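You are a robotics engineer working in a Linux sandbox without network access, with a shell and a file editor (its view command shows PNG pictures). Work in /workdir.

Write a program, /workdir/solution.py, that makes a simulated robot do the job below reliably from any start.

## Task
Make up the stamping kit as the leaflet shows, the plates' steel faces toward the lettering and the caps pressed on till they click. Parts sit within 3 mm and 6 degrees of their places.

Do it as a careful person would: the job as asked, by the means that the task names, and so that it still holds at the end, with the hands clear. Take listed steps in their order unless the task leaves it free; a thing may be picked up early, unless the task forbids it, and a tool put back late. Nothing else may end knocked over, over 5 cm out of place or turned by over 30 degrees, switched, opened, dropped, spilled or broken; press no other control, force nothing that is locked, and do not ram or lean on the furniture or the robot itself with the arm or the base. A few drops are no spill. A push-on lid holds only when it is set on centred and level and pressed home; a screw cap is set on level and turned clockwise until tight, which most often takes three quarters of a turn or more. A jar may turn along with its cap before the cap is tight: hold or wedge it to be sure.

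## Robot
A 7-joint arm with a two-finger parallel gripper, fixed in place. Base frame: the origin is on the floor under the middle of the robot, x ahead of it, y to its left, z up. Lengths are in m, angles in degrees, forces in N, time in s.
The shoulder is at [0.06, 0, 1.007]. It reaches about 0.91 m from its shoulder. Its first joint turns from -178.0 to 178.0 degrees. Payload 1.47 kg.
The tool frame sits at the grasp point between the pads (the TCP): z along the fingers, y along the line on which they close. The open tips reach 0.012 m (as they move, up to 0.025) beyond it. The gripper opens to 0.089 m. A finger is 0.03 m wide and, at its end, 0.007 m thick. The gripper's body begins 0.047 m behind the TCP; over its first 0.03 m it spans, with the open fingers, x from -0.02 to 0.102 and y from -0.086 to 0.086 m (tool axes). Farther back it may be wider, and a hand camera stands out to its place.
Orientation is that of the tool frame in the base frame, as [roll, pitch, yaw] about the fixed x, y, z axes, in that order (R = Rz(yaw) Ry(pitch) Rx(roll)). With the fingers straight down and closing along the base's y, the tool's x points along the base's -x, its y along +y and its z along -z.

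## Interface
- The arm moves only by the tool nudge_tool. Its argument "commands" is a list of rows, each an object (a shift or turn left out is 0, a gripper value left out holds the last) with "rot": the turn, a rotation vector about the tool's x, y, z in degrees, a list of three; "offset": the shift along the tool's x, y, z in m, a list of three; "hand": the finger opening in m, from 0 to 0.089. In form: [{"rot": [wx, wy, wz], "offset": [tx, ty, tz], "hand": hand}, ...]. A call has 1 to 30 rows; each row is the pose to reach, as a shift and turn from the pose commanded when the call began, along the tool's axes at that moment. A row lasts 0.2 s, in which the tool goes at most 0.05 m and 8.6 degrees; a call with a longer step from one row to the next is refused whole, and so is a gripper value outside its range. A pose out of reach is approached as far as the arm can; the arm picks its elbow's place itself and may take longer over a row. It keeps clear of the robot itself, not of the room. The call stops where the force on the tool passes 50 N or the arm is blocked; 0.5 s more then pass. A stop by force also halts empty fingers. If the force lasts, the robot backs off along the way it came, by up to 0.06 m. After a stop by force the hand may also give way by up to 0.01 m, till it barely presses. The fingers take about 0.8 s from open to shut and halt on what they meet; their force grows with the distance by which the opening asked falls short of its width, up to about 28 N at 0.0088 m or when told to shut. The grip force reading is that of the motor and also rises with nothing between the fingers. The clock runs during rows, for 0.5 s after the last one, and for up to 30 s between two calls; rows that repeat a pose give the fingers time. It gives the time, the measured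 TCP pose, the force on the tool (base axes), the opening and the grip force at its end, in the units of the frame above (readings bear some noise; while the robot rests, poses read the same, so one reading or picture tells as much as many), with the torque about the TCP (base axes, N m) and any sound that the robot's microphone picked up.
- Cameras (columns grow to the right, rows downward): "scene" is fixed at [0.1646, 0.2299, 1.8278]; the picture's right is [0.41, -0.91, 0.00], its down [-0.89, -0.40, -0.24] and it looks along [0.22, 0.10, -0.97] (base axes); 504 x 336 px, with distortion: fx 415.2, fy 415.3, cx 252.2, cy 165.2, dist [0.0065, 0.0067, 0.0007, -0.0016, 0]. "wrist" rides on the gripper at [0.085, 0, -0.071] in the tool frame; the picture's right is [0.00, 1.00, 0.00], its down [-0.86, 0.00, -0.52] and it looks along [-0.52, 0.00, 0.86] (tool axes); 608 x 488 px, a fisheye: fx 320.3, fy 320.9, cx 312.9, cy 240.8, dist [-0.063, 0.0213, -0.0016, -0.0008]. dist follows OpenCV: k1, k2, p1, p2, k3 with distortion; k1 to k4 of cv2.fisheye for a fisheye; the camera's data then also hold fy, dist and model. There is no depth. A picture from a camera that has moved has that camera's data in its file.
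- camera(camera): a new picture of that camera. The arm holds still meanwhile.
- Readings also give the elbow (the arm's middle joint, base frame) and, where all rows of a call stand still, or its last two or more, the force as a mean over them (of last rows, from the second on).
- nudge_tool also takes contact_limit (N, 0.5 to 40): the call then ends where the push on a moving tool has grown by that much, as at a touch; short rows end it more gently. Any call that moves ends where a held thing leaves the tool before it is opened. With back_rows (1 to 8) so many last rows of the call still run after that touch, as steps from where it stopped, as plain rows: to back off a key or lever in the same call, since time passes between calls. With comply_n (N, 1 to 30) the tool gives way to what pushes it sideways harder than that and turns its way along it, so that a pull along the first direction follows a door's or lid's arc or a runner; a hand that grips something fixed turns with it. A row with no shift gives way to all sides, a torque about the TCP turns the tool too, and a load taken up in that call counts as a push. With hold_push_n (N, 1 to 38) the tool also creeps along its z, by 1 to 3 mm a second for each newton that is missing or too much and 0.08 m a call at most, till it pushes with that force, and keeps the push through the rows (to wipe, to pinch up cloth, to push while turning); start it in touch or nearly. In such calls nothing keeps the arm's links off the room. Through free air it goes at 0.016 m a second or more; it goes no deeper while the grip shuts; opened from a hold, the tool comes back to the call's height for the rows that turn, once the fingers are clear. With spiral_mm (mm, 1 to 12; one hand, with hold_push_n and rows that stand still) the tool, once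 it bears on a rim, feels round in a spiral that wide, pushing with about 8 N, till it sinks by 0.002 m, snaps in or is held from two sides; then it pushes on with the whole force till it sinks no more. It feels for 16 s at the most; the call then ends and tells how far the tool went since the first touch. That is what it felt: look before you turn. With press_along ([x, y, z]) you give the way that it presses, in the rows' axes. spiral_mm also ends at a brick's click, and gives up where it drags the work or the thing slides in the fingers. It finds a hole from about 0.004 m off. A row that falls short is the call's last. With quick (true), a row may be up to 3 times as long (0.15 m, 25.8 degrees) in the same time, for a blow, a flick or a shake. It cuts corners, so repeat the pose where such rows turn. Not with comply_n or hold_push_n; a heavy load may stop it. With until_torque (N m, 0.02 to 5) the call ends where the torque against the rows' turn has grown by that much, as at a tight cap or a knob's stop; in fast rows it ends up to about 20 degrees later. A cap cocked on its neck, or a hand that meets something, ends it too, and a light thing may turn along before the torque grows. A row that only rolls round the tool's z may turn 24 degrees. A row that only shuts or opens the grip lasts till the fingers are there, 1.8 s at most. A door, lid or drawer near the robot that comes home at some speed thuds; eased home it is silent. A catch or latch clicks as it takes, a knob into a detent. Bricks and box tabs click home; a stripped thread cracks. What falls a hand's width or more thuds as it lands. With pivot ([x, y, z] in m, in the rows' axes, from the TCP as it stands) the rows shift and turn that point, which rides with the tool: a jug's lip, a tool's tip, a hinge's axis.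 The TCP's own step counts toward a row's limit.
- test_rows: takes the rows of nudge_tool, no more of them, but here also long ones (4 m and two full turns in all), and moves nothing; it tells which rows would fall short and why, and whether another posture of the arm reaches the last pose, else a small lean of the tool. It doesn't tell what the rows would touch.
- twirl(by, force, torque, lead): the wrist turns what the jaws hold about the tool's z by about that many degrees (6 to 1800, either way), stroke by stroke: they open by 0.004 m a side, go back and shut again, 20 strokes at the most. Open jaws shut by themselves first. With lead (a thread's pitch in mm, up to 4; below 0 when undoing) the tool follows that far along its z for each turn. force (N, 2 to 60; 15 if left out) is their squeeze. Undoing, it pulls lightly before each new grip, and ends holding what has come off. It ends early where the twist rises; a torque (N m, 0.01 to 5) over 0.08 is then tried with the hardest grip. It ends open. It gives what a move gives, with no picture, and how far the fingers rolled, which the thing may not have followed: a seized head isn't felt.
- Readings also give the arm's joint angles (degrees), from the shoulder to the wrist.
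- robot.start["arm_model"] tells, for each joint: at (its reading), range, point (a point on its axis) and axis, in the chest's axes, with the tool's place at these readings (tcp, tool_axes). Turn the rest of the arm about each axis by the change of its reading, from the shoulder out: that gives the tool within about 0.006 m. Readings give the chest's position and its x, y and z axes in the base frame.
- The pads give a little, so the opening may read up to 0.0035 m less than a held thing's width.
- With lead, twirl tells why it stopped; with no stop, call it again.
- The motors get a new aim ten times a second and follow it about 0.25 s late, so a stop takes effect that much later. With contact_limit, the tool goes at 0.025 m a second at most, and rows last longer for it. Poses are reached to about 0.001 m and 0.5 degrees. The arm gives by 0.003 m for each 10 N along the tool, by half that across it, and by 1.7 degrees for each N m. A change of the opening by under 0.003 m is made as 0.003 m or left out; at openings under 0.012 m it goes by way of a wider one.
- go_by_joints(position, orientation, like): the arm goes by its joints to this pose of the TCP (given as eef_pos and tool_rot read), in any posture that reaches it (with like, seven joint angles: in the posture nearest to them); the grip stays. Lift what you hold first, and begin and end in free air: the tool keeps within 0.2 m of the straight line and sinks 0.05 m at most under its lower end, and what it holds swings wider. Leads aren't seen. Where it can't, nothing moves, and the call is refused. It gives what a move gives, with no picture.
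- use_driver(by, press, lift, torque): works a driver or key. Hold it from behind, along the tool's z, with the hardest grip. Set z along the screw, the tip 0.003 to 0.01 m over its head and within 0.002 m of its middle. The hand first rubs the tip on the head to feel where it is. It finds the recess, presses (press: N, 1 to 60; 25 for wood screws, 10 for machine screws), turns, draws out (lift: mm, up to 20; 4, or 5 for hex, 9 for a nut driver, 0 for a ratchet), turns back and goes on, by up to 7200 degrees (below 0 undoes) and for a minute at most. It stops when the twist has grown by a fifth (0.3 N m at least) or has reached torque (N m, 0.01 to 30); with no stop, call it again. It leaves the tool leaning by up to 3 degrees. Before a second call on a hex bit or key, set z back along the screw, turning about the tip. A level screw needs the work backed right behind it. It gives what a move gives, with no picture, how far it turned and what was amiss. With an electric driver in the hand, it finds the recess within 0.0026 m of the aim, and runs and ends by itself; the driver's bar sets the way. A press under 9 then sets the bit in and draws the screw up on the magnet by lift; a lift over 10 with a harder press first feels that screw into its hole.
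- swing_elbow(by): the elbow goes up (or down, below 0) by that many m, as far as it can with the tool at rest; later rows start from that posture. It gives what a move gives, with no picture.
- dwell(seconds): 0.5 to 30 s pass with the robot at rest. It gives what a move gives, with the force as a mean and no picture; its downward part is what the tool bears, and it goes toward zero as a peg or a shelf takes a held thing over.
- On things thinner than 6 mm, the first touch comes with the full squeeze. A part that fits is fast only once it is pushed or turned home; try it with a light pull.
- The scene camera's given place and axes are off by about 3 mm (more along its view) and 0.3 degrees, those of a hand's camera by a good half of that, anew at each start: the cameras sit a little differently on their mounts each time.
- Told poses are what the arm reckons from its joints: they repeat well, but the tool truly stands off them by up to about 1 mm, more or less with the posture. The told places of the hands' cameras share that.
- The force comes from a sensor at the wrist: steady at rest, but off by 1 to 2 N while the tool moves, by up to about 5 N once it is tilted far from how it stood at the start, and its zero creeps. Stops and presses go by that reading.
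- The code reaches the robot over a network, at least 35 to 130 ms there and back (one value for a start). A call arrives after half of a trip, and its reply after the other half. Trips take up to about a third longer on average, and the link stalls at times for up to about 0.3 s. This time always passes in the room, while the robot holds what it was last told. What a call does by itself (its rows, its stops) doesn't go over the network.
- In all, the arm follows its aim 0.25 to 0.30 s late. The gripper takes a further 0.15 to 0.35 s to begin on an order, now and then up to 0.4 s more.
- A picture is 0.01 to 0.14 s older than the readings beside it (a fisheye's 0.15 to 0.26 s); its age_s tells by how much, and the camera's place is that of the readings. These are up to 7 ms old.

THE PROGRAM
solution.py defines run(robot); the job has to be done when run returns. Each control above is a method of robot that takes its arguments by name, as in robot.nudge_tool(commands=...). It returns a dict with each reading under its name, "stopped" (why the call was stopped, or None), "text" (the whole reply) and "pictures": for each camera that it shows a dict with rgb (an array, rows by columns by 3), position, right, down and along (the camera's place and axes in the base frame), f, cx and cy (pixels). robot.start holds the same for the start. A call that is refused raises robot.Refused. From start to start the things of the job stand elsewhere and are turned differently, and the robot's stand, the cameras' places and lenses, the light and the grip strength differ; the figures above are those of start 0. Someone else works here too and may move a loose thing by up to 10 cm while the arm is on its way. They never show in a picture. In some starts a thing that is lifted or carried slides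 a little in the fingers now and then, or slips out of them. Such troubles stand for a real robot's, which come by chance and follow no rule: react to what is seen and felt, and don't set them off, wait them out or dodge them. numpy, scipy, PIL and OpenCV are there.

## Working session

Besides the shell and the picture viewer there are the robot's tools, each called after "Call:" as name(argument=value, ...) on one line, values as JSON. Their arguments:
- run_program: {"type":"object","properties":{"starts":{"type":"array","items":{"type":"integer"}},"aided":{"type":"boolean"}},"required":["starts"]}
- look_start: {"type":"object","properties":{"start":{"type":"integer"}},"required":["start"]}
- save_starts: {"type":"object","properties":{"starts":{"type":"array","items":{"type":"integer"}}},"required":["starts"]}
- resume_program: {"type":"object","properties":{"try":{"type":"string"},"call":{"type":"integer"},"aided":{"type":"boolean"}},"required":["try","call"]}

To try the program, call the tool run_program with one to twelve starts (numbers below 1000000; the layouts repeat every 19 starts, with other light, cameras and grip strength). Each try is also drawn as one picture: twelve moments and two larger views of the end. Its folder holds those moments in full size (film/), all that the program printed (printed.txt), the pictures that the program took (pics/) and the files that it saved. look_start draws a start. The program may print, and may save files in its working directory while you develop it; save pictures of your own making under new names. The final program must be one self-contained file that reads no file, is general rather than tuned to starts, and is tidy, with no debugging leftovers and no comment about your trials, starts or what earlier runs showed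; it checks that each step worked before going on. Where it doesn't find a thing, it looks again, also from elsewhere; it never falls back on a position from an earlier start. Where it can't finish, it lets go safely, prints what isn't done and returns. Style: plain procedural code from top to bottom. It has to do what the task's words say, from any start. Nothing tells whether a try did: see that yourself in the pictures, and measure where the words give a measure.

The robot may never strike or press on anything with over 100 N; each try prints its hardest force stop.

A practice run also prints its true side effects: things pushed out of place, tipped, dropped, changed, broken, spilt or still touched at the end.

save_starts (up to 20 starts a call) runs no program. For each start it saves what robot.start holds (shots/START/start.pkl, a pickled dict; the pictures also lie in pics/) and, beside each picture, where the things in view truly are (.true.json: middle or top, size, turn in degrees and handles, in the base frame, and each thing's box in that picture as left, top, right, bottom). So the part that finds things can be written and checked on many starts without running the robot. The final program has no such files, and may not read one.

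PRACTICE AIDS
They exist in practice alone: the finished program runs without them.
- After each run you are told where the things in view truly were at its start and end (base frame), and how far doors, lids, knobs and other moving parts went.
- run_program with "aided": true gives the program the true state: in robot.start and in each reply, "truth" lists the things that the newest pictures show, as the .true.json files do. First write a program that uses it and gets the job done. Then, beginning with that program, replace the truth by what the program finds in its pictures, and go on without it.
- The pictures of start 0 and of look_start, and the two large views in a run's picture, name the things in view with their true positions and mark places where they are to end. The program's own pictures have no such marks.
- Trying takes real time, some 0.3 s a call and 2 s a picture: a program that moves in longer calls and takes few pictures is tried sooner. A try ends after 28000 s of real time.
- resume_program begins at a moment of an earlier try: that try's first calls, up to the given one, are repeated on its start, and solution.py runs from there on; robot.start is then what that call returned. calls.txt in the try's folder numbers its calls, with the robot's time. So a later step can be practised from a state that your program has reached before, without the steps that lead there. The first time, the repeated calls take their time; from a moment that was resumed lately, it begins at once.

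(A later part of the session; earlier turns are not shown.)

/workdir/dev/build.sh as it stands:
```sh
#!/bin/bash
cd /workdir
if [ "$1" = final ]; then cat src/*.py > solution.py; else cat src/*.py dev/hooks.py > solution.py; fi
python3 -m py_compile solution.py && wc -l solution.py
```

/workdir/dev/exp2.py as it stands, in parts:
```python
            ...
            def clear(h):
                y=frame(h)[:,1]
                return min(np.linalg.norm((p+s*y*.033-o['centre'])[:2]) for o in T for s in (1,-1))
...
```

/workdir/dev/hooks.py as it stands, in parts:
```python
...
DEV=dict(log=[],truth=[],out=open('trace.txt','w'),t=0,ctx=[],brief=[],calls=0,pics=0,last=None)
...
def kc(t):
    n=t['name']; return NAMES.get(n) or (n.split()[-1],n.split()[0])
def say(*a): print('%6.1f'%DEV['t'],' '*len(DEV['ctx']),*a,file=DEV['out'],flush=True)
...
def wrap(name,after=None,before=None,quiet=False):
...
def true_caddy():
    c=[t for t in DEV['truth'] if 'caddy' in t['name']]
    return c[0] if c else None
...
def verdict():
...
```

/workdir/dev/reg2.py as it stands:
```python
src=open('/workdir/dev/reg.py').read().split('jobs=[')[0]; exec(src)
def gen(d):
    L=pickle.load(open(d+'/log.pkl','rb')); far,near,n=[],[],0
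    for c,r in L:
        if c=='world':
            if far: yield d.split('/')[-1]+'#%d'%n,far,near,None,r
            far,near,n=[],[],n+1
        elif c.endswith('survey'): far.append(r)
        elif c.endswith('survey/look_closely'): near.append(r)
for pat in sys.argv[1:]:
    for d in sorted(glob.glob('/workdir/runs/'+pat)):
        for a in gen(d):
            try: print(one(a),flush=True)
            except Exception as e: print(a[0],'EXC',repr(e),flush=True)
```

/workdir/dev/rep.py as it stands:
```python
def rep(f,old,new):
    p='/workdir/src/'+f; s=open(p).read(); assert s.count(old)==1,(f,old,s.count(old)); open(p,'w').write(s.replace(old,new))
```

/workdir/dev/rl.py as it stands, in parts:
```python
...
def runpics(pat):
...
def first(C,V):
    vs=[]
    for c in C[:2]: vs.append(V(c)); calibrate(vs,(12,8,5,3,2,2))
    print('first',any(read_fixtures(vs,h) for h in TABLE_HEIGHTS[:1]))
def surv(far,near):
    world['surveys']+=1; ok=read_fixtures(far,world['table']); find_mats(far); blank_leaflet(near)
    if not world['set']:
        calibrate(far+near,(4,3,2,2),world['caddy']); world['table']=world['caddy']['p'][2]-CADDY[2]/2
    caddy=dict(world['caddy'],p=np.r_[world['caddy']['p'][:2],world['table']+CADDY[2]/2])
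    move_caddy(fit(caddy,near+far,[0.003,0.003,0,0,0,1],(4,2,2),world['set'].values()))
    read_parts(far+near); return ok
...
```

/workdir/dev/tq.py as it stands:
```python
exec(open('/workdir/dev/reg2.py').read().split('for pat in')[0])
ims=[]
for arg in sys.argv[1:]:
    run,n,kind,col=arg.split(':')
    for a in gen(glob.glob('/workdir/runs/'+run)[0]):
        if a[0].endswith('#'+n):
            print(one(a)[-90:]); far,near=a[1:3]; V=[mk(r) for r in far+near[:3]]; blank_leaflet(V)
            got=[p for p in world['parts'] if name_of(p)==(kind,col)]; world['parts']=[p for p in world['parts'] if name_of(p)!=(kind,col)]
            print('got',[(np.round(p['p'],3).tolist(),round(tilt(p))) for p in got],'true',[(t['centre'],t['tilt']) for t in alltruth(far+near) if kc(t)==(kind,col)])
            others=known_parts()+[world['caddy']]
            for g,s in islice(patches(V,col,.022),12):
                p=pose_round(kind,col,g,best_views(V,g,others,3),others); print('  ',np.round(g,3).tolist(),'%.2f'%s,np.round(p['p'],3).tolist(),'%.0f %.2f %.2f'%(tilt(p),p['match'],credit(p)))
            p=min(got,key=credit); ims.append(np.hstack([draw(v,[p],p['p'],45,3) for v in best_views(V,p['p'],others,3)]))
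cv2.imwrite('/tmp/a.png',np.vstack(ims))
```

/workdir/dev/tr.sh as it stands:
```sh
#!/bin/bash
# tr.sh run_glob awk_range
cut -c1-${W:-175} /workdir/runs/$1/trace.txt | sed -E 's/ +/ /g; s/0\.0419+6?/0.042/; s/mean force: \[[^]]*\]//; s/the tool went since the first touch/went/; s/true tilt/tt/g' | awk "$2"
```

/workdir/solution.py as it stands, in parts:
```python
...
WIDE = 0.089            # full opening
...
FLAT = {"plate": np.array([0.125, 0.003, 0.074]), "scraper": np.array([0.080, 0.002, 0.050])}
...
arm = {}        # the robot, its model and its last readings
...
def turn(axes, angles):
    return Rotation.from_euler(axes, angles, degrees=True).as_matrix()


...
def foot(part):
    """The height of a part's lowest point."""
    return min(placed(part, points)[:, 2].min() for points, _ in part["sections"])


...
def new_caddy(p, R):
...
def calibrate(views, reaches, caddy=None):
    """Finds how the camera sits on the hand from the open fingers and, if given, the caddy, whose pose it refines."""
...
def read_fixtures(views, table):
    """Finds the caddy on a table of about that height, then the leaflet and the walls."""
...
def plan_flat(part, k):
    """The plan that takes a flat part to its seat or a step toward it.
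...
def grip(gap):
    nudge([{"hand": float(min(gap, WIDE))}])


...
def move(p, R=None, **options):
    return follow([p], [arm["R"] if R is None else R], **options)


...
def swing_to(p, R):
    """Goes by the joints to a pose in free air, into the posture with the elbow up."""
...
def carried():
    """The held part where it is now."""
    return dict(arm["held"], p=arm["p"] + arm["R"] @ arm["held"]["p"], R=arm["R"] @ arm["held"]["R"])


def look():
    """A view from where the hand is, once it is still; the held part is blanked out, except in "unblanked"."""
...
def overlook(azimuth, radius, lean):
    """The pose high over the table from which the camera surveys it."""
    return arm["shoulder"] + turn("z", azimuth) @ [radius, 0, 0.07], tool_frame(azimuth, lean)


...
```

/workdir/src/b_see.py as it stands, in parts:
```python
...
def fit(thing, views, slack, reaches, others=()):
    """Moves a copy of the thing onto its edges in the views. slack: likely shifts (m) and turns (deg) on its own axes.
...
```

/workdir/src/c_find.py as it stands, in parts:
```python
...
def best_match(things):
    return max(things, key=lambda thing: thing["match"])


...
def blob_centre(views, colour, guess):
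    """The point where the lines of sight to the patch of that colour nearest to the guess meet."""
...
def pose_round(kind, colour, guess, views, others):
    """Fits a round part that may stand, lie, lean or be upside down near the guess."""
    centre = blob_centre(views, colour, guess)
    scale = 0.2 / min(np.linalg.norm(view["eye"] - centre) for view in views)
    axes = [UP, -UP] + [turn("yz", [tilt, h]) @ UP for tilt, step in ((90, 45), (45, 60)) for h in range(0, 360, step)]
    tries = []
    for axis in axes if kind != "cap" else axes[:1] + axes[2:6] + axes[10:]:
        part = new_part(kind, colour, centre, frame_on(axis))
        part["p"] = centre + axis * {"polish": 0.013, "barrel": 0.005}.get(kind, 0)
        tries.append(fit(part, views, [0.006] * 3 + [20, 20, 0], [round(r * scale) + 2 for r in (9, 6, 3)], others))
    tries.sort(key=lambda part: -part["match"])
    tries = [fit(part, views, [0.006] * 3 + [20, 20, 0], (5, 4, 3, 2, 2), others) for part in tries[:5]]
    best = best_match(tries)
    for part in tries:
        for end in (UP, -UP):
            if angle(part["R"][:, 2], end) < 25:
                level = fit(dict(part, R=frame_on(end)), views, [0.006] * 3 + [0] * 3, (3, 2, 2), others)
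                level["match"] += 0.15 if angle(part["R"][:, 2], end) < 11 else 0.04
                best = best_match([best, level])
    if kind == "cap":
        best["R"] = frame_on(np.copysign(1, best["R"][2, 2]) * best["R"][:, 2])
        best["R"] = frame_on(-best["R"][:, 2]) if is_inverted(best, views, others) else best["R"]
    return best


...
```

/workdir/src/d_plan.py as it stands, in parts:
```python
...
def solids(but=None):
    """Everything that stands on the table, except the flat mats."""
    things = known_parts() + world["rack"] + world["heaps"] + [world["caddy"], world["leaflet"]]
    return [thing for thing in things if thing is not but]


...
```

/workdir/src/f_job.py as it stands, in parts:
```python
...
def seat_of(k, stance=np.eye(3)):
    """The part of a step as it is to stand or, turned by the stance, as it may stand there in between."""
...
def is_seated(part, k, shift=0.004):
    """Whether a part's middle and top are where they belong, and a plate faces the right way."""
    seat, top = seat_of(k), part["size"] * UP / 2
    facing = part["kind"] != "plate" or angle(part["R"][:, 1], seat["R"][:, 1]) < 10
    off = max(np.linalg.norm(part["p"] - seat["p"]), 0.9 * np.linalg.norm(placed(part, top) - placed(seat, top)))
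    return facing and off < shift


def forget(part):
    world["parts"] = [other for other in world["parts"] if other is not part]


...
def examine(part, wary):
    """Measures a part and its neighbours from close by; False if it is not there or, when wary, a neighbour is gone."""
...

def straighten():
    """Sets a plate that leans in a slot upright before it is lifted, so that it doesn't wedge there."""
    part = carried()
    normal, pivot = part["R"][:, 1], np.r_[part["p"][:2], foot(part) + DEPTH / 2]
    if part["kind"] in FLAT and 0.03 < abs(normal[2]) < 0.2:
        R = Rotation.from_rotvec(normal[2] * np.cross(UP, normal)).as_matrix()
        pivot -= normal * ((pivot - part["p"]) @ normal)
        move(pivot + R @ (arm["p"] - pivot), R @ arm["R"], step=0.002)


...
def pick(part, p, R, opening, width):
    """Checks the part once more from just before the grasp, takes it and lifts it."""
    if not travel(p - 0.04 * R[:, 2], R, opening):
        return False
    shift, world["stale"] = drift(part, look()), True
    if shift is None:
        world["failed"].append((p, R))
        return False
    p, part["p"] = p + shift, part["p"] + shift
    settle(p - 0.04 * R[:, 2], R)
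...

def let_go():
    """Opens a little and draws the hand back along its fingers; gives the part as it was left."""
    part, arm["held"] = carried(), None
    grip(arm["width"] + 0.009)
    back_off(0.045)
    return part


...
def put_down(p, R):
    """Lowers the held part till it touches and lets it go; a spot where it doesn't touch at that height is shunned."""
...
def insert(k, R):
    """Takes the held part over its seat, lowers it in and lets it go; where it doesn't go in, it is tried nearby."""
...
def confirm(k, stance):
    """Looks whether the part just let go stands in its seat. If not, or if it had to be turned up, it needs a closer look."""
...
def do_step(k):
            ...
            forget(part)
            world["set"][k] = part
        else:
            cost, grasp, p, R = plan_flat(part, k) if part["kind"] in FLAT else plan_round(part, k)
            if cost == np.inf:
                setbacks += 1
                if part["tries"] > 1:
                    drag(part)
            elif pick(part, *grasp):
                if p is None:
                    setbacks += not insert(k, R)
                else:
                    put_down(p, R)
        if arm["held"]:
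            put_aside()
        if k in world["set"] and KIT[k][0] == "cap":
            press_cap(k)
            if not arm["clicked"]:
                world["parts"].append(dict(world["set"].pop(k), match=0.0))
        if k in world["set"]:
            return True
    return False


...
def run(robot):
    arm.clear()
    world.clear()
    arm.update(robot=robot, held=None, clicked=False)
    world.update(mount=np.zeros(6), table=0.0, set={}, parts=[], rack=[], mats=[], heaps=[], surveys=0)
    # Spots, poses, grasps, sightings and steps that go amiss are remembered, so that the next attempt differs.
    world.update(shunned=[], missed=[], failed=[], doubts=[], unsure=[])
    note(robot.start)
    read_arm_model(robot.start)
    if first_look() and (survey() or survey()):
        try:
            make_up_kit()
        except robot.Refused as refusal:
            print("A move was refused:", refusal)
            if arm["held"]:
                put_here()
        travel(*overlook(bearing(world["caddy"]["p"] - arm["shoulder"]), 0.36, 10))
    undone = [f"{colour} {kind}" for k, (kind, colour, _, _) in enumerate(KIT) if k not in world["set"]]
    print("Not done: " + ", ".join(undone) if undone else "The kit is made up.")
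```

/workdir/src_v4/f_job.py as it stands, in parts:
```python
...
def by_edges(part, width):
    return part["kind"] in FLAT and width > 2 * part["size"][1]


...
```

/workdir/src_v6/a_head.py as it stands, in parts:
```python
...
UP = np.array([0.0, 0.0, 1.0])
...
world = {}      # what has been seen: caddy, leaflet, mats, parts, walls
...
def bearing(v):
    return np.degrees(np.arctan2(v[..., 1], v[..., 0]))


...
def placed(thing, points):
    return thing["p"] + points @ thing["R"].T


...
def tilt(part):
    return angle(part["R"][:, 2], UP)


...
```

View /tmp/a.png

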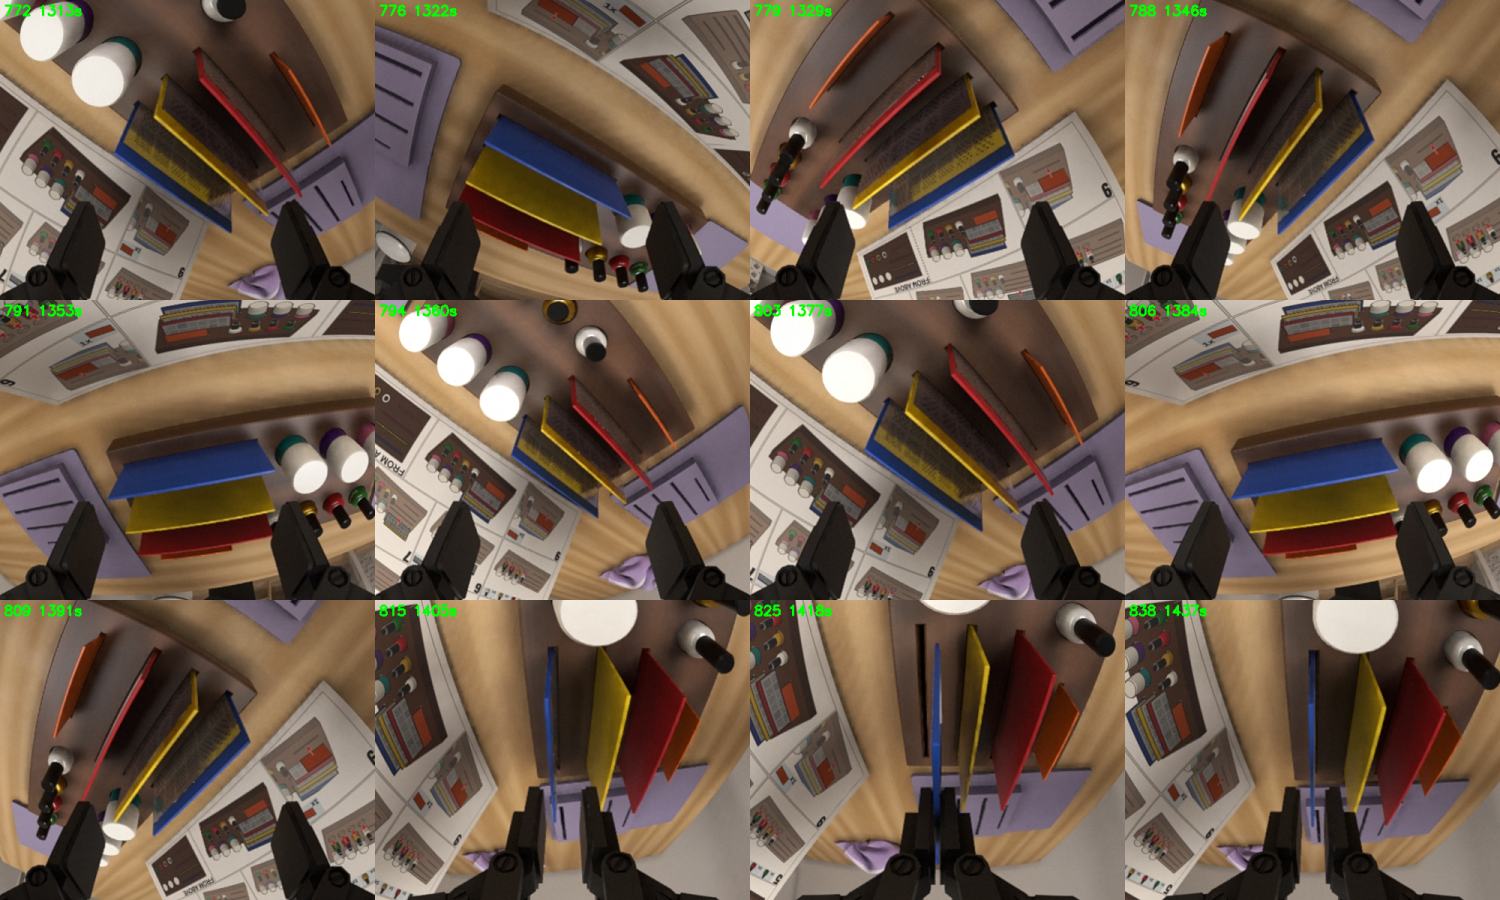

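```bash
cd /workdir; awk '$2>1020 && $2<1330 && $4=="camera"{printf "%s@%d ", $1,$2}' runs/033_start226/calls.txt; echo; sed -n '780,803p' runs/033_start226/calls.txt | awk '{printf "%s:%s:%s ",$1,$2,substr($4,1,2)}'; cat > dev/t226.py <<'E'
exec(open('/workdir/dev/rl.py').read())
C,V=runpics('033_start226'); first(C,V)
surv([V(c) for c in C[2:10]],[V(c) for c in C[10:13]]); print(world['caddy']['p']*1e3,bearing(world['caddy']['R'][:,0]))
world['parts']=[]
for k in range(13): world['set'][k]=seat_of(k)
seat=seat_of(13); F=world['caddy']['R']
for c in [c for c in C if c>640]:
    v=V(c,0.012); 
    cad=fit(world['caddy'],[v],[0.002, 0.002, 0, 0, 0, 0.5], (7, 4, 2, 2), world["set"].values())
    f=fit(seat,[v],[0.002, 0.002, 0, 3, 0, 0], (7, 4, 2, 2), solids()); top=f['size']*UP/2
    if f['match']>.3: print(c,'m %.2f'%f['match'],(f['p']-seat['p'])@F*1e3,'top',(placed(f,top)-placed(seat,top))@F*1e3,'tilt %.1f'%tilt(f),is_seated(f,13),'cad',(cad['p']-world['caddy']['p'])@F*1e3)
E
python3 dev/t226.py
```

```text
597@1025 606@1039 616@1049 620@1056 624@1066 628@1074 637@1086 649@1105 653@1112 656@1120 660@1130 667@1141 679@1160 683@1167 687@1175 691@1185 700@1198 712@1217 716@1224 719@1230 723@1239 732@1251 745@1269 758@1288 763@1296 766@1303 769@1309 772@1313 776@1322 779@1328 
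780:1330.9:nu 781:1332.5:nu 782:1335.5:nu 783:1336.4:nu 784:1338.1:nu 785:1339.9:nu 786:1343.7:nu 787:1345.5:nu 788:1345.5:ca 789:1351.8:nu 790:1352.7:nu 791:1352.8:ca 792:1358.6:nu 793:1359.6:nu 794:1359.7:ca 795:1361.9:nu 796:1363.7:nu 797:1366.8:nu 798:1367.6:nu 799:1369.4:nu 800:1371.0:nu 801:1374.7:nu 802:1376.5:nu 803:1376.6:ca first True
[539.7  399.09 754.28] -47.80042409459462
649 m 0.68 [ 2.06 -0.11 -0.  ] top [ 2.06 -0.06 -0.  ] tilt 0.1 True cad [ 0.6  -0.56 -0.  ]
656 m 0.93 [ 3.13 -0.77  0.  ] top [ 3.13 -0.94 -0.  ] tilt 0.3 True cad [ 2.82 -0.92 -0.  ]
667 m 0.82 [1.28 0.05 0.  ] top [ 1.28 -0.04 -0.  ] tilt 0.1 True cad [ 0.28 -0.47 -0.  ]
687 m 0.90 [2.32 2.28 0.  ] top [ 2.32  5.62 -0.15] tilt 5.2 False cad [ 1.49 -0.3   0.  ]
700 m 0.76 [ 1.32  3.37 -0.  ] top [ 1.32  6.83 -0.16] tilt 5.4 False cad [ 1.15 -0.56 -0.  ]
712 m 0.75 [1.25 3.26 0.  ] top [ 1.25  6.74 -0.16] tilt 5.4 False cad [ 0.92 -0.62 -0.  ]
716 m 0.66 [0.86 3.08 0.  ] top [ 0.86  6.89 -0.2 ] tilt 5.9 False cad [ 4.94  0.04 -0.  ]
732 m 0.75 [1.84 4.76 0.  ] top [ 1.84  8.4  -0.18] tilt 5.6 False cad [ 3.81 -0.2  -0.  ]
745 m 0.78 [1.54 4.31 0.  ] top [ 1.54  7.94 -0.18] tilt 5.6 False cad [ 0.85 -0.46  0.  ]
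758 m 0.78 [1.63 4.44 0.  ] top [ 1.63  8.01 -0.17] tilt 5.5 False cad [ 0.47 -0.79 -0.  ]
763 m 0.76 [ 1.26  3.38 -0.  ] top [ 1.26  6.5  -0.13] tilt 4.8 False cad [ 0.95  0.23 -0.  ]
766 m 0.83 [-0.31  2.78  0.  ] top [-0.31  6.48 -0.19] tilt 5.7 False cad [-0.53 -0.56 -0.  ]
772 m 0.81 [0.01 3.28 0.  ] top [ 0.01  6.83 -0.17] tilt 5.5 False cad [ 0.15 -0.88  0.  ]
776 m 0.94 [ 0.66  2.38 -0.  ] top [ 0.66  5.92 -0.17] tilt 5.5 False cad [ 0.15 -1.68  0.  ]
779 m 0.73 [0.8  3.35 0.  ] top [ 0.8   6.68 -0.15] tilt 5.2 False cad [-0.13 -0.69 -0.  ]
788 m 0.77 [1.02 2.53 0.  ] top [ 1.02  5.88 -0.15] tilt 5.2 False cad [ 0.34 -0.74 -0.  ]
791 m 0.93 [ 0.69  1.9  -0.  ] top [ 0.69  5.62 -0.19] tilt 5.8 False cad [ 0.44 -1.01 -0.  ]
794 m 0.75 [-0.22  3.75  0.  ] top [-0.22  6.95 -0.14] tilt 5.0 False cad [ 0.3  -0.92 -0.  ]
803 m 0.80 [0.27 3.19 0.  ] top [ 0.27  6.36 -0.14] tilt 4.9 False cad [ 0.61 -0.96  0.  ]
806 m 0.92 [ 0.89  2.04 -0.  ] top [ 0.89  5.74 -0.19] tilt 5.7 False cad [ 0.72 -0.62 -0.  ]
809 m 0.79 [1.53 3.34 0.  ] top [ 1.53  6.52 -0.14] tilt 4.9 False cad [ 0.52 -0.7  -0.  ]
838 m 0.63 [-0.9   0.77 -0.  ] top [-0.9   0.47 -0.  ] tilt 0.5 True cad [ 0.74 -0.59 -0.  ]
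```

```bash
cd /workdir; cat dev/exp_only.py; cat > /tmp/e.py <<'E'
exec(open('/workdir/dev/rep.py').read())
rep('f_job.py','''    """Sets a plate that leans in a slot upright before it is lifted, so that it doesn't wedge there."""''',
'''    """Sets a held plate upright where it leans in a slot."""''')
rep('f_job.py','''    """Checks the part once more from just before the grasp, takes it and lifts it."""''',
'''    """Checks the part once more from just before the grasp, and takes hold of it."""''')
rep('f_job.py','''            straighten()
            move(arm["p"] + 0.04 * UP, step=0.01)
            if by_edges(part, width):
                grip(0)
            return bool(arm["held"])
''','''            straighten()
            return bool(arm["held"])
''')
rep('f_job.py','''def let_go():''','''def lift():
    """Raises the held part; one that is pinched by its edges gets the full squeeze once it is clear."""
    move(arm["p"] + 0.04 * UP, step=0.01)
    if arm["held"] and by_edges(arm["held"], arm["width"]):
        grip(0)
    return bool(arm["held"])


def let_go():''')
rep('f_job.py','''            elif pick(part, *grasp):
                if p is None:
                    setbacks += not insert(k, R)
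                else:
                    put_down(p, R)
''','''            elif pick(part, *grasp):
                if part["kind"] in FLAT and k not in world["righted"] and is_seated(carried(), k, 0.0025):
                    world["righted"].append(k)      # it only leaned in its slot
                    let_go()
                    confirm(k, np.eye(3))
                elif lift() and p is None:
                    setbacks += not insert(k, R)
                elif arm["held"]:
                    put_down(p, R)
''')
rep('f_job.py','''doubts=[], unsure=[])''','''doubts=[], unsure=[], righted=[])''')
E
python3 /tmp/e.py; dev/build.sh; cat dev/exp_only.py >> solution.py
(nohup python3 dev/reg2.py '032_start21[689]' '032_start220' '026_*' '029_*' '028_*' '025_*' '021_*' > /tmp/r1.txt 2>&1 &)
```

```text
ONLY=[13,14,15,16]
real_step=do_step
def do_step(k): return real_step(k) if k in ONLY else True
1824 solution.py
```

Call:
resume_program(try="033_start226", call=758, aided=true)

```text
start 226: the program ran to its end; ended at 1316 s after 18 calls; force stops 0; side effects: none; picture: runs/034_start226/film.png
truly, at the start (base frame, m): stamping caddy middle [0.539, 0.399, 0.755], turned -48.0 degrees; teal stamper barrel middle [0.758, 0.221, 0.768], turned -45.0 degrees; silicone head middle [0.605, 0.197, 0.761], turned 26.0 degrees; purple stamper barrel middle [0.8, 0.178, 0.768], turned -45.0 degrees; silicone head middle [0.67, 0.107, 0.761], turned 31.0 degrees; pink stamper barrel middle [0.716, 0.263, 0.768], turned -45.0 degrees; silicone head middle [0.713, 0.091, 0.761], turned -45.0 degrees; white mini polish middle [0.366, 0.514, 0.777], turned -32.0 degrees; gold mini polish middle [0.169, 0.639, 0.753], turned -134.0 degrees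; red mini polish middle [0.381, 0.42, 0.753], turned 40.0 degrees; green mini polish middle [0.235, 0.536, 0.777], turned -45.0 degrees; blue backed plate middle [0.334, 0.602, 0.785], turned -45.0 degrees; yellow backed plate middle [0.382, 0.651, 0.785], turned -45.0 degrees; red backed plate middle [0.358, 0.626, 0.785], turned -45.0 degrees; plain scraper middle [0.31, 0.578, 0.773], turned -45.0 degrees; stamper cap middle [0.672, 0.219, 0.762], turned -45.0 degrees
truly, at the end (base frame, m): stamping caddy middle [0.54, 0.399, 0.755], turned -48.0 degrees; teal stamper barrel middle [0.588, 0.409, 0.774], turned 45.0 degrees; purple stamper barrel middle [0.62, 0.373, 0.774], turned -102.0 degrees; pink stamper barrel middle [0.653, 0.335, 0.774], turned -115.0 degrees; white mini polish middle [0.512, 0.368, 0.783], turned -63.0 degrees; gold mini polish middle [0.54, 0.337, 0.783], turned 88.0 degrees; red mini polish middle [0.567, 0.308, 0.783], turned 0.0 degrees; green mini polish middle [0.594, 0.277, 0.783], turned -165.0 degrees; blue backed plate middle [0.536, 0.496, 0.791], turned -48.0 degrees; yellow backed plate middle [0.511, 0.473, 0.791], turned -48.0 degrees; red backed plate middle [0.486, 0.451, 0.791], turned -48.0 degrees; plain scraper middle [0.445, 0.434, 0.779], turned -48.0 degrees; stamper cap middle [0.588, 0.409, 0.8], turned 104.0 degrees; stamper cap middle [0.62, 0.373, 0.8], turned -107.0 degrees; stamper cap middle [0.653, 0.335, 0.8], turned -106.0 degrees
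Not done: teal barrel, purple barrel, pink barrel, rose head, rose head, rose head, white cap, white cap, white cap, white polish, gold polish, red polish, green polish, blue plate, gold plate, red plate, orange scraper
refused
VERDICT ok worst 1.9
cpu 10 real 29 sim 1316 calls 18 pics 5
```

```bash
cd /workdir; grep final runs/034_start226/trace.txt; grep -h "final 1[3-6]" runs/0[23]*/trace.txt | awk '{print $0}' | sed 's/\[/ /; s/\]/ /' | awk '$8>=3 && $8<10 {print $3,$4,$5,$6,$7,"tilt",$8}' | sort | head -40; grep -h "final 1[3-6]" runs/0[23]*/trace.txt | wc -l; wc -l /tmp/r1.txt; pgrep -f reg2
```

```text
1316.0  final 13 plate [0.2 1.9 0. ] 5 0.0
1316.0  final 14 plate [ 0.6 -0.   0. ] 0 0.0
1316.0  final 15 plate [ 0.2 -1.   0. ] 0 0.0
1316.0  final 16 scraper [ 0.4 -0.6  0. ] 0 0.0
13 plate 0.2 1.9 0. tilt 5
14 plate 0. 1.7 0. tilt 3
14 plate 0.1 -0.9 0. tilt 3
15 plate -212.1 56.6 -6. tilt 6
15 plate 205.1 298.8 -6. tilt 6
181
91 /tmp/r1.txt
10948
```

```bash
cd /workdir; cat > /tmp/e.py <<'E'
exec(open('/workdir/dev/rep.py').read())
rep('f_job.py','''k not in world["righted"] and''','''world["righted"].count(k) < 2 and''')
E
python3 /tmp/e.py; cat > dev/exp_lean.py <<'E'

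# ---- experiment (resume on a full caddy): lean each flat in its slot, then let the program put it right
def first_look():
    c=true_caddy(); world.update(caddy=new_caddy(np.array(c['centre']),turn('z',c['yaw'])),table=.74,surveys=1)
    for k in range(17): world['set'][k]=seat_of(k)
    move(arm['p']+.1*UP); grip(WIDE); move(np.r_[arm['p'][:2],1.1]); views=[]
    for a in (30,10):
        swing_to(*overlook(a,.4,35)); views.append(look()); calibrate(views,(12,8,5,3,2,2))
    return read_fixtures(views,.74)
real_kit=make_up_kit
def make_up_kit():
    real_kit(); verdict()
    for k,s in ((14,1),(15,-1),(16,1),(13,-1),(16,-1),(14,-1)):
        world['righted']=[]; part=world['set'].pop(k); world['parts'].append(part); examine(part,False)
        cost,grasp,p,R=plan_flat(part,k)
        if cost<np.inf and pick(part,*grasp):
            c=carried(); piv=np.r_[c['p'][:2],foot(c)+.008]; Q=Rotation.from_rotvec(s*np.radians(5)*c['R'][:,0]).as_matrix()
            move(piv+Q@(arm['p']-piv),Q@arm['R'],step=.002); let_go()
        else: forget(part)
        world['set'][k]=seat_of(k); DEV['brief'].append('LEAN%d'%k); real_kit(); 
        say('AFTER',[(t['name'][:4],t['tilt']) for t in DEV['truth'] if kc(t)[0] in FLAT],world['righted'])
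wrap('lift',lambda o:DEV['brief'].append('lift'))
E
dev/build.sh; cat dev/exp_lean.py >> solution.py
```

```text
1824 solution.py
```

Call:
resume_program(try="033_start226", call=758, aided=true)

```text
start 226: the program ran to its end; ended at 1376 s after 54 calls; force stops 0; side effects: none; picture: runs/035_start226/film.png
truly, at the start (base frame, m): stamping caddy middle [0.539, 0.399, 0.755], turned -48.0 degrees; teal stamper barrel middle [0.758, 0.221, 0.768], turned -45.0 degrees; silicone head middle [0.605, 0.197, 0.761], turned 26.0 degrees; purple stamper barrel middle [0.8, 0.178, 0.768], turned -45.0 degrees; silicone head middle [0.67, 0.107, 0.761], turned 31.0 degrees; pink stamper barrel middle [0.716, 0.263, 0.768], turned -45.0 degrees; silicone head middle [0.713, 0.091, 0.761], turned -45.0 degrees; white mini polish middle [0.366, 0.514, 0.777], turned -32.0 degrees; gold mini polish middle [0.169, 0.639, 0.753], turned -134.0 degrees; red mini polish middle [0.381, 0.42, 0.753], turned 40.0 degrees; green mini polish middle [0.235, 0.536, 0.777], turned -45.0 degrees; blue backed plate middle [0.334, 0.602, 0.785], turned -45.0 degrees; yellow backed plate middle [0.382, 0.651, 0.785], turned -45.0 degrees; red backed plate middle [0.358, 0.626, 0.785], turned -45.0 degrees; plain scraper middle [0.31, 0.578, 0.773], turned -45.0 degrees; stamper cap middle [0.672, 0.219, 0.762], turned -45.0 degrees
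truly, at the end (base frame, m): stamping caddy middle [0.54, 0.399, 0.755], turned -48.0 degrees; teal stamper barrel middle [0.588, 0.409, 0.774], turned 45.0 degrees; purple stamper barrel middle [0.62, 0.373, 0.774], turned -102.0 degrees; pink stamper barrel middle [0.653, 0.335, 0.774], turned -115.0 degrees; white mini polish middle [0.512, 0.368, 0.783], turned -63.0 degrees; gold mini polish middle [0.54, 0.337, 0.783], turned 88.0 degrees; red mini polish middle [0.567, 0.308, 0.783], turned 0.0 degrees; green mini polish middle [0.594, 0.277, 0.783], turned -165.0 degrees; blue backed plate middle [0.536, 0.496, 0.791], turned -48.0 degrees; yellow backed plate middle [0.511, 0.473, 0.791], turned -48.0 degrees; red backed plate middle [0.486, 0.451, 0.791], turned -48.0 degrees; plain scraper middle [0.445, 0.434, 0.779], turned -48.0 degrees; stamper cap middle [0.588, 0.409, 0.8], turned 104.0 degrees; stamper cap middle [0.62, 0.373, 0.8], turned -107.0 degrees; stamper cap middle [0.653, 0.335, 0.8], turned -106.0 degrees; parts board middle [0.311, 0.58, 0.751], turned -45.0 degrees
^^^^^^^^
  File "solution.py", line 1615, in do_step
    part = locate(k, attempt % 2 == 0) if setbacks < 5 else None
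           ~~~~~~^^^^^^^^^^^^^^^^^^^^^
  File "solution.py", line 1351, in locate
    part = min(known, key=lambda part: tilt(part) / 90 - part["match"] + part.get("tries", 0) / 4
               - 9 * (np.linalg.norm(part["p"] - seat["p"]) < 0.025))
  File "solution.py", line 1351, in <lambda>
    part = min(known, key=lambda part: tilt(part) / 90 - part["match"] + part.get("tries", 0) / 4
                                                         ~~~~^^^^^^^^^
KeyError: 'match'

S17 REDO |13
VERDICT ok worst 1.9
cpu 8 real 79 sim 1376 calls 54 pics 16
```

```bash
cd /workdir; sed -i "s/=seat_of(k)/=dict(seat_of(k),match=.8,seen=99)/g" dev/exp_lean.py; dev/build.sh; cat dev/exp_lean.py >> solution.py; wc -l /tmp/r1.txt; sed -E 's/ \[[^]]*m[0-9.]+\]//g' /tmp/r1.txt | grep "^start" | grep -v "n17.*\[\]$" | grep -v "n17.*\['\(orange scraper\|[a-z]* plate\) \(9\|1.\)mm c0...'\]" | cut -c1-150
```

```text
1824 solution.py
100 /tmp/r1.txt
start196#1 ok1 n17 cad0.76 lf0.84 h1 mean3.4 mincred 0.44 ['blue plate 10mm c0.51', 'orange scraper 13mm c0.63']
start200#0 ok1 n17 cad0.78 lf0.83 h1 mean1.5 mincred 0.39 ['white polish 25mm c0.62']
start200#2 ok1 n17 cad0.58 lf0.74 h1 mean2.0 mincred 0.45 ['red plate 66mm c0.45']
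start171#1 ok1 n17 cad0.84 lf0.91 h1 mean2.0 mincred 0.30 ['red plate 31mm c0.49']
start175#0 ok1 n17 cad0.78 lf0.91 h1 mean2.2 mincred 0.36 ['gold polish 320mm c0.36']
start175#1 ok1 n17 cad0.76 lf0.91 h1 mean1.5 mincred 0.36 ['gold polish 314mm c0.36']
start182#1 ok1 n17 cad0.81 lf0.89 h1 mean1.5 mincred 0.42 ['white polish 29mm c0.57']
start182#2 ok1 n17 cad0.76 lf0.90 h1 mean1.3 mincred 0.51 ['white polish 27mm c0.63', 'red polish 73mm c0.51']
start182#3 ok1 n17 cad0.66 lf0.87 h1 mean1.7 mincred 0.57 ['white polish 26mm c0.65']
start182#4 ok1 n17 cad0.71 lf0.90 h1 mean1.4 mincred 0.54 ['white polish 29mm c0.61']
start185#0 ok1 n17 cad0.69 lf0.84 h1 mean1.2 mincred 0.37 ['rose head 133mm c0.71']
start185#1 ok1 n17 cad0.77 lf0.95 h1 mean1.8 mincred 0.40 ['red polish 31mm c0.40']
```

Call:
resume_program(try="033_start226", call=758, aided=true)

```text
start 226: the program ran to its end; ended at 2138 s after 492 calls; force stops 0; side effects: none; picture: runs/036_start226/film.png
truly, at the start (base frame, m): stamping caddy middle [0.539, 0.399, 0.755], turned -48.0 degrees; teal stamper barrel middle [0.758, 0.221, 0.768], turned -45.0 degrees; silicone head middle [0.605, 0.197, 0.761], turned 26.0 degrees; purple stamper barrel middle [0.8, 0.178, 0.768], turned -45.0 degrees; silicone head middle [0.67, 0.107, 0.761], turned 31.0 degrees; pink stamper barrel middle [0.716, 0.263, 0.768], turned -45.0 degrees; silicone head middle [0.713, 0.091, 0.761], turned -45.0 degrees; white mini polish middle [0.366, 0.514, 0.777], turned -32.0 degrees; gold mini polish middle [0.169, 0.639, 0.753], turned -134.0 degrees; red mini polish middle [0.381, 0.42, 0.753], turned 40.0 degrees; green mini polish middle [0.235, 0.536, 0.777], turned -45.0 degrees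; blue backed plate middle [0.334, 0.602, 0.785], turned -45.0 degrees; yellow backed plate middle [0.382, 0.651, 0.785], turned -45.0 degrees; red backed plate middle [0.358, 0.626, 0.785], turned -45.0 degrees; plain scraper middle [0.31, 0.578, 0.773], turned -45.0 degrees; stamper cap middle [0.672, 0.219, 0.762], turned -45.0 degrees
truly, at the end (base frame, m): stamping caddy middle [0.54, 0.399, 0.755], turned -48.0 degrees; teal stamper barrel middle [0.588, 0.409, 0.774], turned 45.0 degrees; purple stamper barrel middle [0.62, 0.372, 0.774], turned -102.0 degrees; pink stamper barrel middle [0.653, 0.335, 0.774], turned -115.0 degrees; white mini polish middle [0.512, 0.368, 0.783], turned -63.0 degrees; gold mini polish middle [0.54, 0.337, 0.783], turned 88.0 degrees; red mini polish middle [0.567, 0.308, 0.783], turned 0.0 degrees; green mini polish middle [0.594, 0.277, 0.783], turned -165.0 degrees; blue backed plate middle [0.534, 0.494, 0.791], turned -48.0 degrees; yellow backed plate middle [0.51, 0.472, 0.791], turned -48.0 degrees; red backed plate middle [0.485, 0.452, 0.791], turned -48.0 degrees; plain scraper middle [0.446, 0.436, 0.779], turned -48.0 degrees; stamper cap middle [0.588, 0.409, 0.8], turned 104.0 degrees; stamper cap middle [0.62, 0.372, 0.8], turned -107.0 degrees; stamper cap middle [0.653, 0.335, 0.8], turned -106.0 degrees
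VERDICT ok worst 1.4
The kit is made up.
S17 REDO |13 refused swing notravel nopick refused swing notravel nopick LEAN14 REDO |14 LEAN15 REDO |15 LEAN16 LEAN13 REDO |13 noconfirm LEAN16 REDO |13 noconfirm LEAN14 REDO |14 noconfirm |16
VERDICT ok worst 1.6
cpu 61 real 714 sim 2138 calls 492 pics 99
```

```bash
cd /workdir; W=165 dev/tr.sh 036_start226 '/AFTER|confirm|travel failed|plan |REFUSED|inspect/' | cut -c1-165 | head -60; python3 dev/tq.py 028_start175:0:polish:gold 028_start185:0:head:rose 028_start182:2:polish:white 2>&1 | cut -c1-190 | awk '/^   /{if(++n>5)next} !/^   /{n=0} 1'
```

```text
1375.3 inspect 16
1403.1 plan 2.9 ('head 132 tilt 6', 'open 0.018 w 0.003', False, 'head 132 tilt 0')
1413.3 REFUSED go_by_joints it found no way there; nothing moved
1413.3 travel failed [0.543, 0.502, 0.871] head 132 tilt 6 [0.533, 0.493, 0.889]
1436.4 plan 2.8 ('head -48 tilt 6', 'open 0.018 w 0.003', False, 'head -48 tilt 0')
1444.3 REFUSED go_by_joints it found no way there; nothing moved
1444.3 travel failed [0.542, 0.501, 0.871] head -48 tilt 6 [0.536, 0.494, 0.888]
1466.2 plan 9.7 ('head -50 tilt 21', 'open 0.018 w 0.003', False, 'head -48 tilt 20')
1492.4 confirm blue plate [0.533 0.495 0.791] tilt 0 m 0.73 n 95 | err [-1.4 1.3 0. ] tt 0 dyaw 0
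1505.8 plan 10.6 ('head 132 tilt 1', 'open 0.012 w 0.003', False, 'head 132 tilt 0')
1546.0 inspect 16
1557.0 plan 13.0 ('head 132 tilt 5', 'open 0.012 w 0.003', False, 'head 132 tilt 0')
1578.7 confirm gold plate [0.510 0.472 0.791] tilt 0 m 0.85 n 97 | err [ 0.5 -0. 0. ] tt 0 dyaw 0
1578.7 AFTER [('blue', 0), ('yell', 0), ('red ', 0), ('plai', 3)] [14]
1597.0 plan 5.2 ('head 132 tilt 2', 'open 0.018 w 0.003', False, 'head 132 tilt 0')
1642.0 inspect 16
1663.9 plan 10.3 ('head 132 tilt 6', 'open 0.012 w 0.003', False, 'head 132 tilt 0')
1683.1 confirm red plate [0.487 0.451 0.791] tilt 0 m 0.68 n 97 | err [ 1.5 -1.1 0. ] tt 0 dyaw 0
1683.1 AFTER [('blue', 0), ('yell', 0), ('red ', 0), ('plai', 3)] [15]
1699.1 plan 13.2 ('head 131 tilt 4', 'open 0.011 w 0.002', False, 'head 132 tilt 0')
1746.0 inspect 17
1746.0 AFTER [('blue', 0), ('yell', 0), ('red ', 0), ('plai', 5)] []
1757.5 plan 10.6 ('head 132 tilt 0', 'open 0.018 w 0.003', False, 'head 132 tilt 0')
1797.3 inspect 16
1816.0 plan 16.3 ('head 132 tilt 5', 'open 0.012 w 0.003', False, 'head 132 tilt 0')
1835.1 confirm None
1851.2 AFTER [('blue', 3), ('yell', 0), ('red ', 0), ('plai', 5)] [13]
1864.7 plan 5.2 ('head 132 tilt 5', 'open 0.017 w 0.002', False, 'head 132 tilt 0')
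1902.8 inspect 16
1915.3 plan 9.0 ('head 132 tilt 4', 'open 0.018 w 0.003', False, 'head 132 tilt 0')
1936.4 confirm None
1960.4 plan 9.4 ('head -50 tilt 21', 'open 0.018 w 0.003', False, 'head -48 tilt 20')
1981.1 confirm blue plate [0.534 0.496 0.791] tilt 0 m 0.72 n 95 | err [-0.4 1.9 0. ] tt 0 dyaw 0
1981.1 AFTER [('blue', 0), ('yell', 0), ('red ', 0), ('plai', 5)] [13, 13]
1994.7 plan 10.1 ('head 132 tilt 1', 'open 0.012 w 0.003', False, 'head 132 tilt 0')
2034.3 inspect 15
2052.3 plan 16.5 ('head -49 tilt 12', 'open 0.012 w 0.003', False, 'head -48 tilt 10')
2078.4 confirm None
2092.8 plan 11.3 ('head 132 tilt 4', 'open 0.012 w 0.003', False, 'head 132 tilt 0')
2116.6 confirm gold plate [0.510 0.472 0.791] tilt 0 m 0.76 n 66 | err [0.5 0.4 0. ] tt 0 dyaw 0
2134.1 AFTER [('blue', 0), ('yell', 0), ('red ', 0), ('plai', 5)] [14, 14]
2138.2 S17 REDO |13 refused swing notravel nopick refused swing notravel nopick LEAN14 REDO |14 LEAN15 REDO |15 LEAN16 LEAN13 REDO |13 noconfirm LEAN16 REDO |13 noc
.91 [0.35 0.40 m0.6] [0.75 -0.00 m0.5] h1 mean2.2 mincred 0.36 ['gold polish 320mm c0.36']
got [([0.4, 0.507, 0.755], 83)] true [([0.271, 0.214, 0.753], 90)]
   [0.28, 0.224, 0.762] 0.70 [0.281, 0.222, 0.738] 180 0.56 -0.01
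   [0.452, 0.492, 0.762] 0.26 [0.427, 0.482, 0.762] 59 0.29 0.29
   [0.404, 0.536, 0.762] 0.25 [0.389, 0.493, 0.768] 65 0.30 0.30
   [0.424, 0.52, 0.762] 0.24 [0.4, 0.507, 0.755] 84 0.36 0.36
   [0.464, 0.468, 0.762] 0.22 [0.436, 0.445, 0.799] 66 0.20 -0.29
lf0.84 [0.20 0.55 m0.5] [0.61 0.14 m0.6] h1 mean1.2 mincred 0.37 ['rose head 133mm c0.71']
got [([0.568, 0.094, 0.761], 0), ([0.621, 0.06, 0.762], 0), ([0.723, 0.145, 0.748], 65)] true [([0.484, 0.188, 0.753], 90), ([0.567, 0.095, 0.761], 0), ([0.621, 0.061, 0.761], 0)]
   [0.568, 0.096, 0.761] 0.76 [0.568, 0.094, 0.761] 0 0.90 0.90
   [0.62, 0.06, 0.761] 0.74 [0.621, 0.06, 0.761] 0 0.95 0.95
   [0.484, 0.184, 0.761] 0.73 [0.485, 0.188, 0.753] 19 0.56 0.56
   [0.328, 0.58, 0.761] 0.20 [0.315, 0.592, 0.746] 98 0.24 0.24
   [0.724, 0.152, 0.761] 0.18 [0.723, 0.145, 0.747] 64 0.73 0.73
8 -0.43 m0.6] h1 mean1.3 mincred 0.51 ['white polish 27mm c0.63', 'red polish 73mm c0.51']
got [([0.393, 0.059, 0.75], 180)] true [([0.393, 0.057, 0.777], 0)]
   [0.492, -0.536, 0.761] 0.54 [0.493, -0.518, 0.769] 102 0.39 0.38
   [0.396, 0.056, 0.761] 0.46 [0.393, 0.059, 0.75] 180 0.87 0.63
   [0.496, -0.444, 0.761] 0.44 [0.48, -0.443, 0.771] 87 0.34 0.31
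   [0.048, 0.22, 0.761] 0.41 [0.055, 0.237, 0.766] 58 0.24 0.24
   [0.512, -0.352, 0.761] 0.36 [0.499, -0.336, 0.753] 180 0.53 0.36
```

View /tmp/a.png

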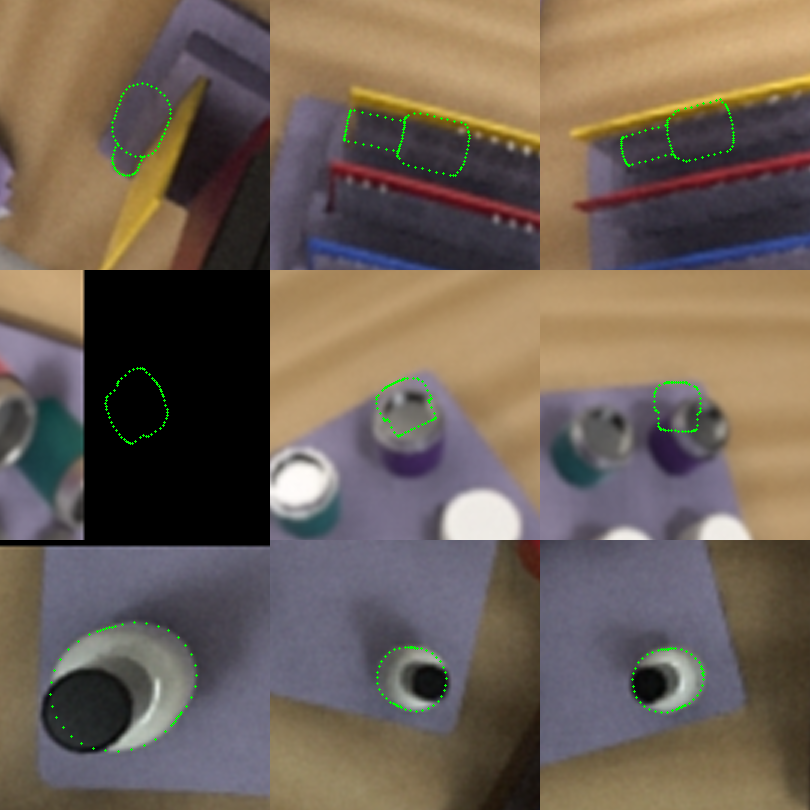

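```bash
cd /workdir; cp -r src src_v7; cat > /tmp/e.py <<'E'
exec(open('/workdir/dev/rep.py').read())
rep('c_find.py','''    """Fits a round part that may stand, lie, lean or be upside down near the guess."""
    centre = blob_centre(views, colour, guess)
''','''    """Fits a round part that may stand, lie, lean or be upside down near the guess, but is not sunk into the table."""
    def merit(part):
        return part["match"] - 20 * max(world["table"] - 0.004 - foot(part), 0)

    centre = blob_centre(views, colour, guess)
    centre[2] = max(centre[2], world["table"] + 0.012)
''')
rep('c_find.py','''    tries.sort(key=lambda part: -part["match"])
''','''    tries.sort(key=merit, reverse=True)
''')
rep('c_find.py','''    best = best_match(tries)
    for part in tries:''','''    best = max(tries, key=merit)
    for part in tries:''')
rep('c_find.py','''                best = best_match([best, level])''','''                best = max(best, level, key=merit)''')
E
python3 /tmp/e.py; python3 dev/tq.py 028_start175:0:polish:gold 028_start185:0:head:rose 028_start182:2:polish:white 029_start200:0:polish:white 2>&1 | cut -c1-190 | awk '/^   /{if(++n>3)next} !/^   /{n=0} 1'; wc -l /tmp/r1.txt; pgrep -f reg2;  sed -E 's/ \[[^]]*m[0-9.]+\]//g' /tmp/r1.txt | tail -n +101 | grep "^start" | grep -v "n17.*\[\]$" | grep -v "n17.*\['\(orange scraper\|[a-z]* plate\) \(9\|1.\)mm c0...'\]" | cut -c1-150
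```

```text
175#0 ok1 n17 cad0.78 lf0.91 [0.35 0.40 m0.6] [0.75 -0.00 m0.5] h1 mean2.1 mincred 0.43 []
got [([0.271, 0.214, 0.755], 89)] true [([0.271, 0.214, 0.753], 90)]
   [0.28, 0.224, 0.762] 0.70 [0.271, 0.214, 0.755] 87 0.51 0.51
   [0.452, 0.492, 0.762] 0.26 [0.427, 0.482, 0.762] 59 0.29 0.29
   [0.404, 0.536, 0.762] 0.25 [0.389, 0.493, 0.768] 65 0.30 0.30
lf0.84 [0.20 0.55 m0.5] [0.61 0.14 m0.6] h1 mean1.2 mincred 0.37 ['rose head 133mm c0.71']
got [([0.568, 0.094, 0.761], 0), ([0.621, 0.06, 0.762], 0), ([0.723, 0.145, 0.748], 65)] true [([0.484, 0.188, 0.753], 90), ([0.567, 0.095, 0.761], 0), ([0.621, 0.061, 0.761], 0)]
   [0.568, 0.096, 0.761] 0.76 [0.568, 0.094, 0.761] 0 0.90 0.90
   [0.62, 0.06, 0.761] 0.74 [0.621, 0.06, 0.761] 0 0.95 0.95
   [0.484, 0.184, 0.761] 0.73 [0.485, 0.188, 0.753] 19 0.56 0.56
f0.90 [0.48 0.14 m0.7] [0.48 -0.43 m0.6] h1 mean1.4 mincred 0.51 ['red polish 73mm c0.51']
got [([0.393, 0.059, 0.779], 0)] true [([0.393, 0.057, 0.777], 0)]
   [0.492, -0.536, 0.761] 0.54 [0.493, -0.518, 0.769] 102 0.39 0.38
   [0.396, 0.056, 0.761] 0.46 [0.393, 0.059, 0.779] 0 0.85 0.85
   [0.496, -0.444, 0.761] 0.44 [0.48, -0.443, 0.771] 87 0.34 0.31
t200#0 ok1 n17 cad0.78 lf0.83 [0.31 0.51 m0.5] [0.71 0.11 m0.7] h1 mean1.4 mincred 0.39 []
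got [([0.267, 0.432, 0.777], 0)] true [([0.267, 0.433, 0.777], 0)]
   [0.268, 0.428, 0.762] 0.62 [0.267, 0.432, 0.777] 0 0.79 0.79
   [0.776, 0.052, 0.762] 0.60 [0.764, 0.057, 0.767] 136 0.73 0.73
   [0.736, 0.1, 0.762] 0.48 [0.716, 0.099, 0.771] 145 0.51 0.51
173 /tmp/r1.txt
start189#1 ok1 n17 cad0.76 lf0.91 h1 mean2.3 mincred 0.33 ['red plate 27mm c0.33']
start189#8 ok1 n17 cad0.62 lf0.90 h1 mean2.2 mincred 0.50 ['red polish 69mm c0.50']
```

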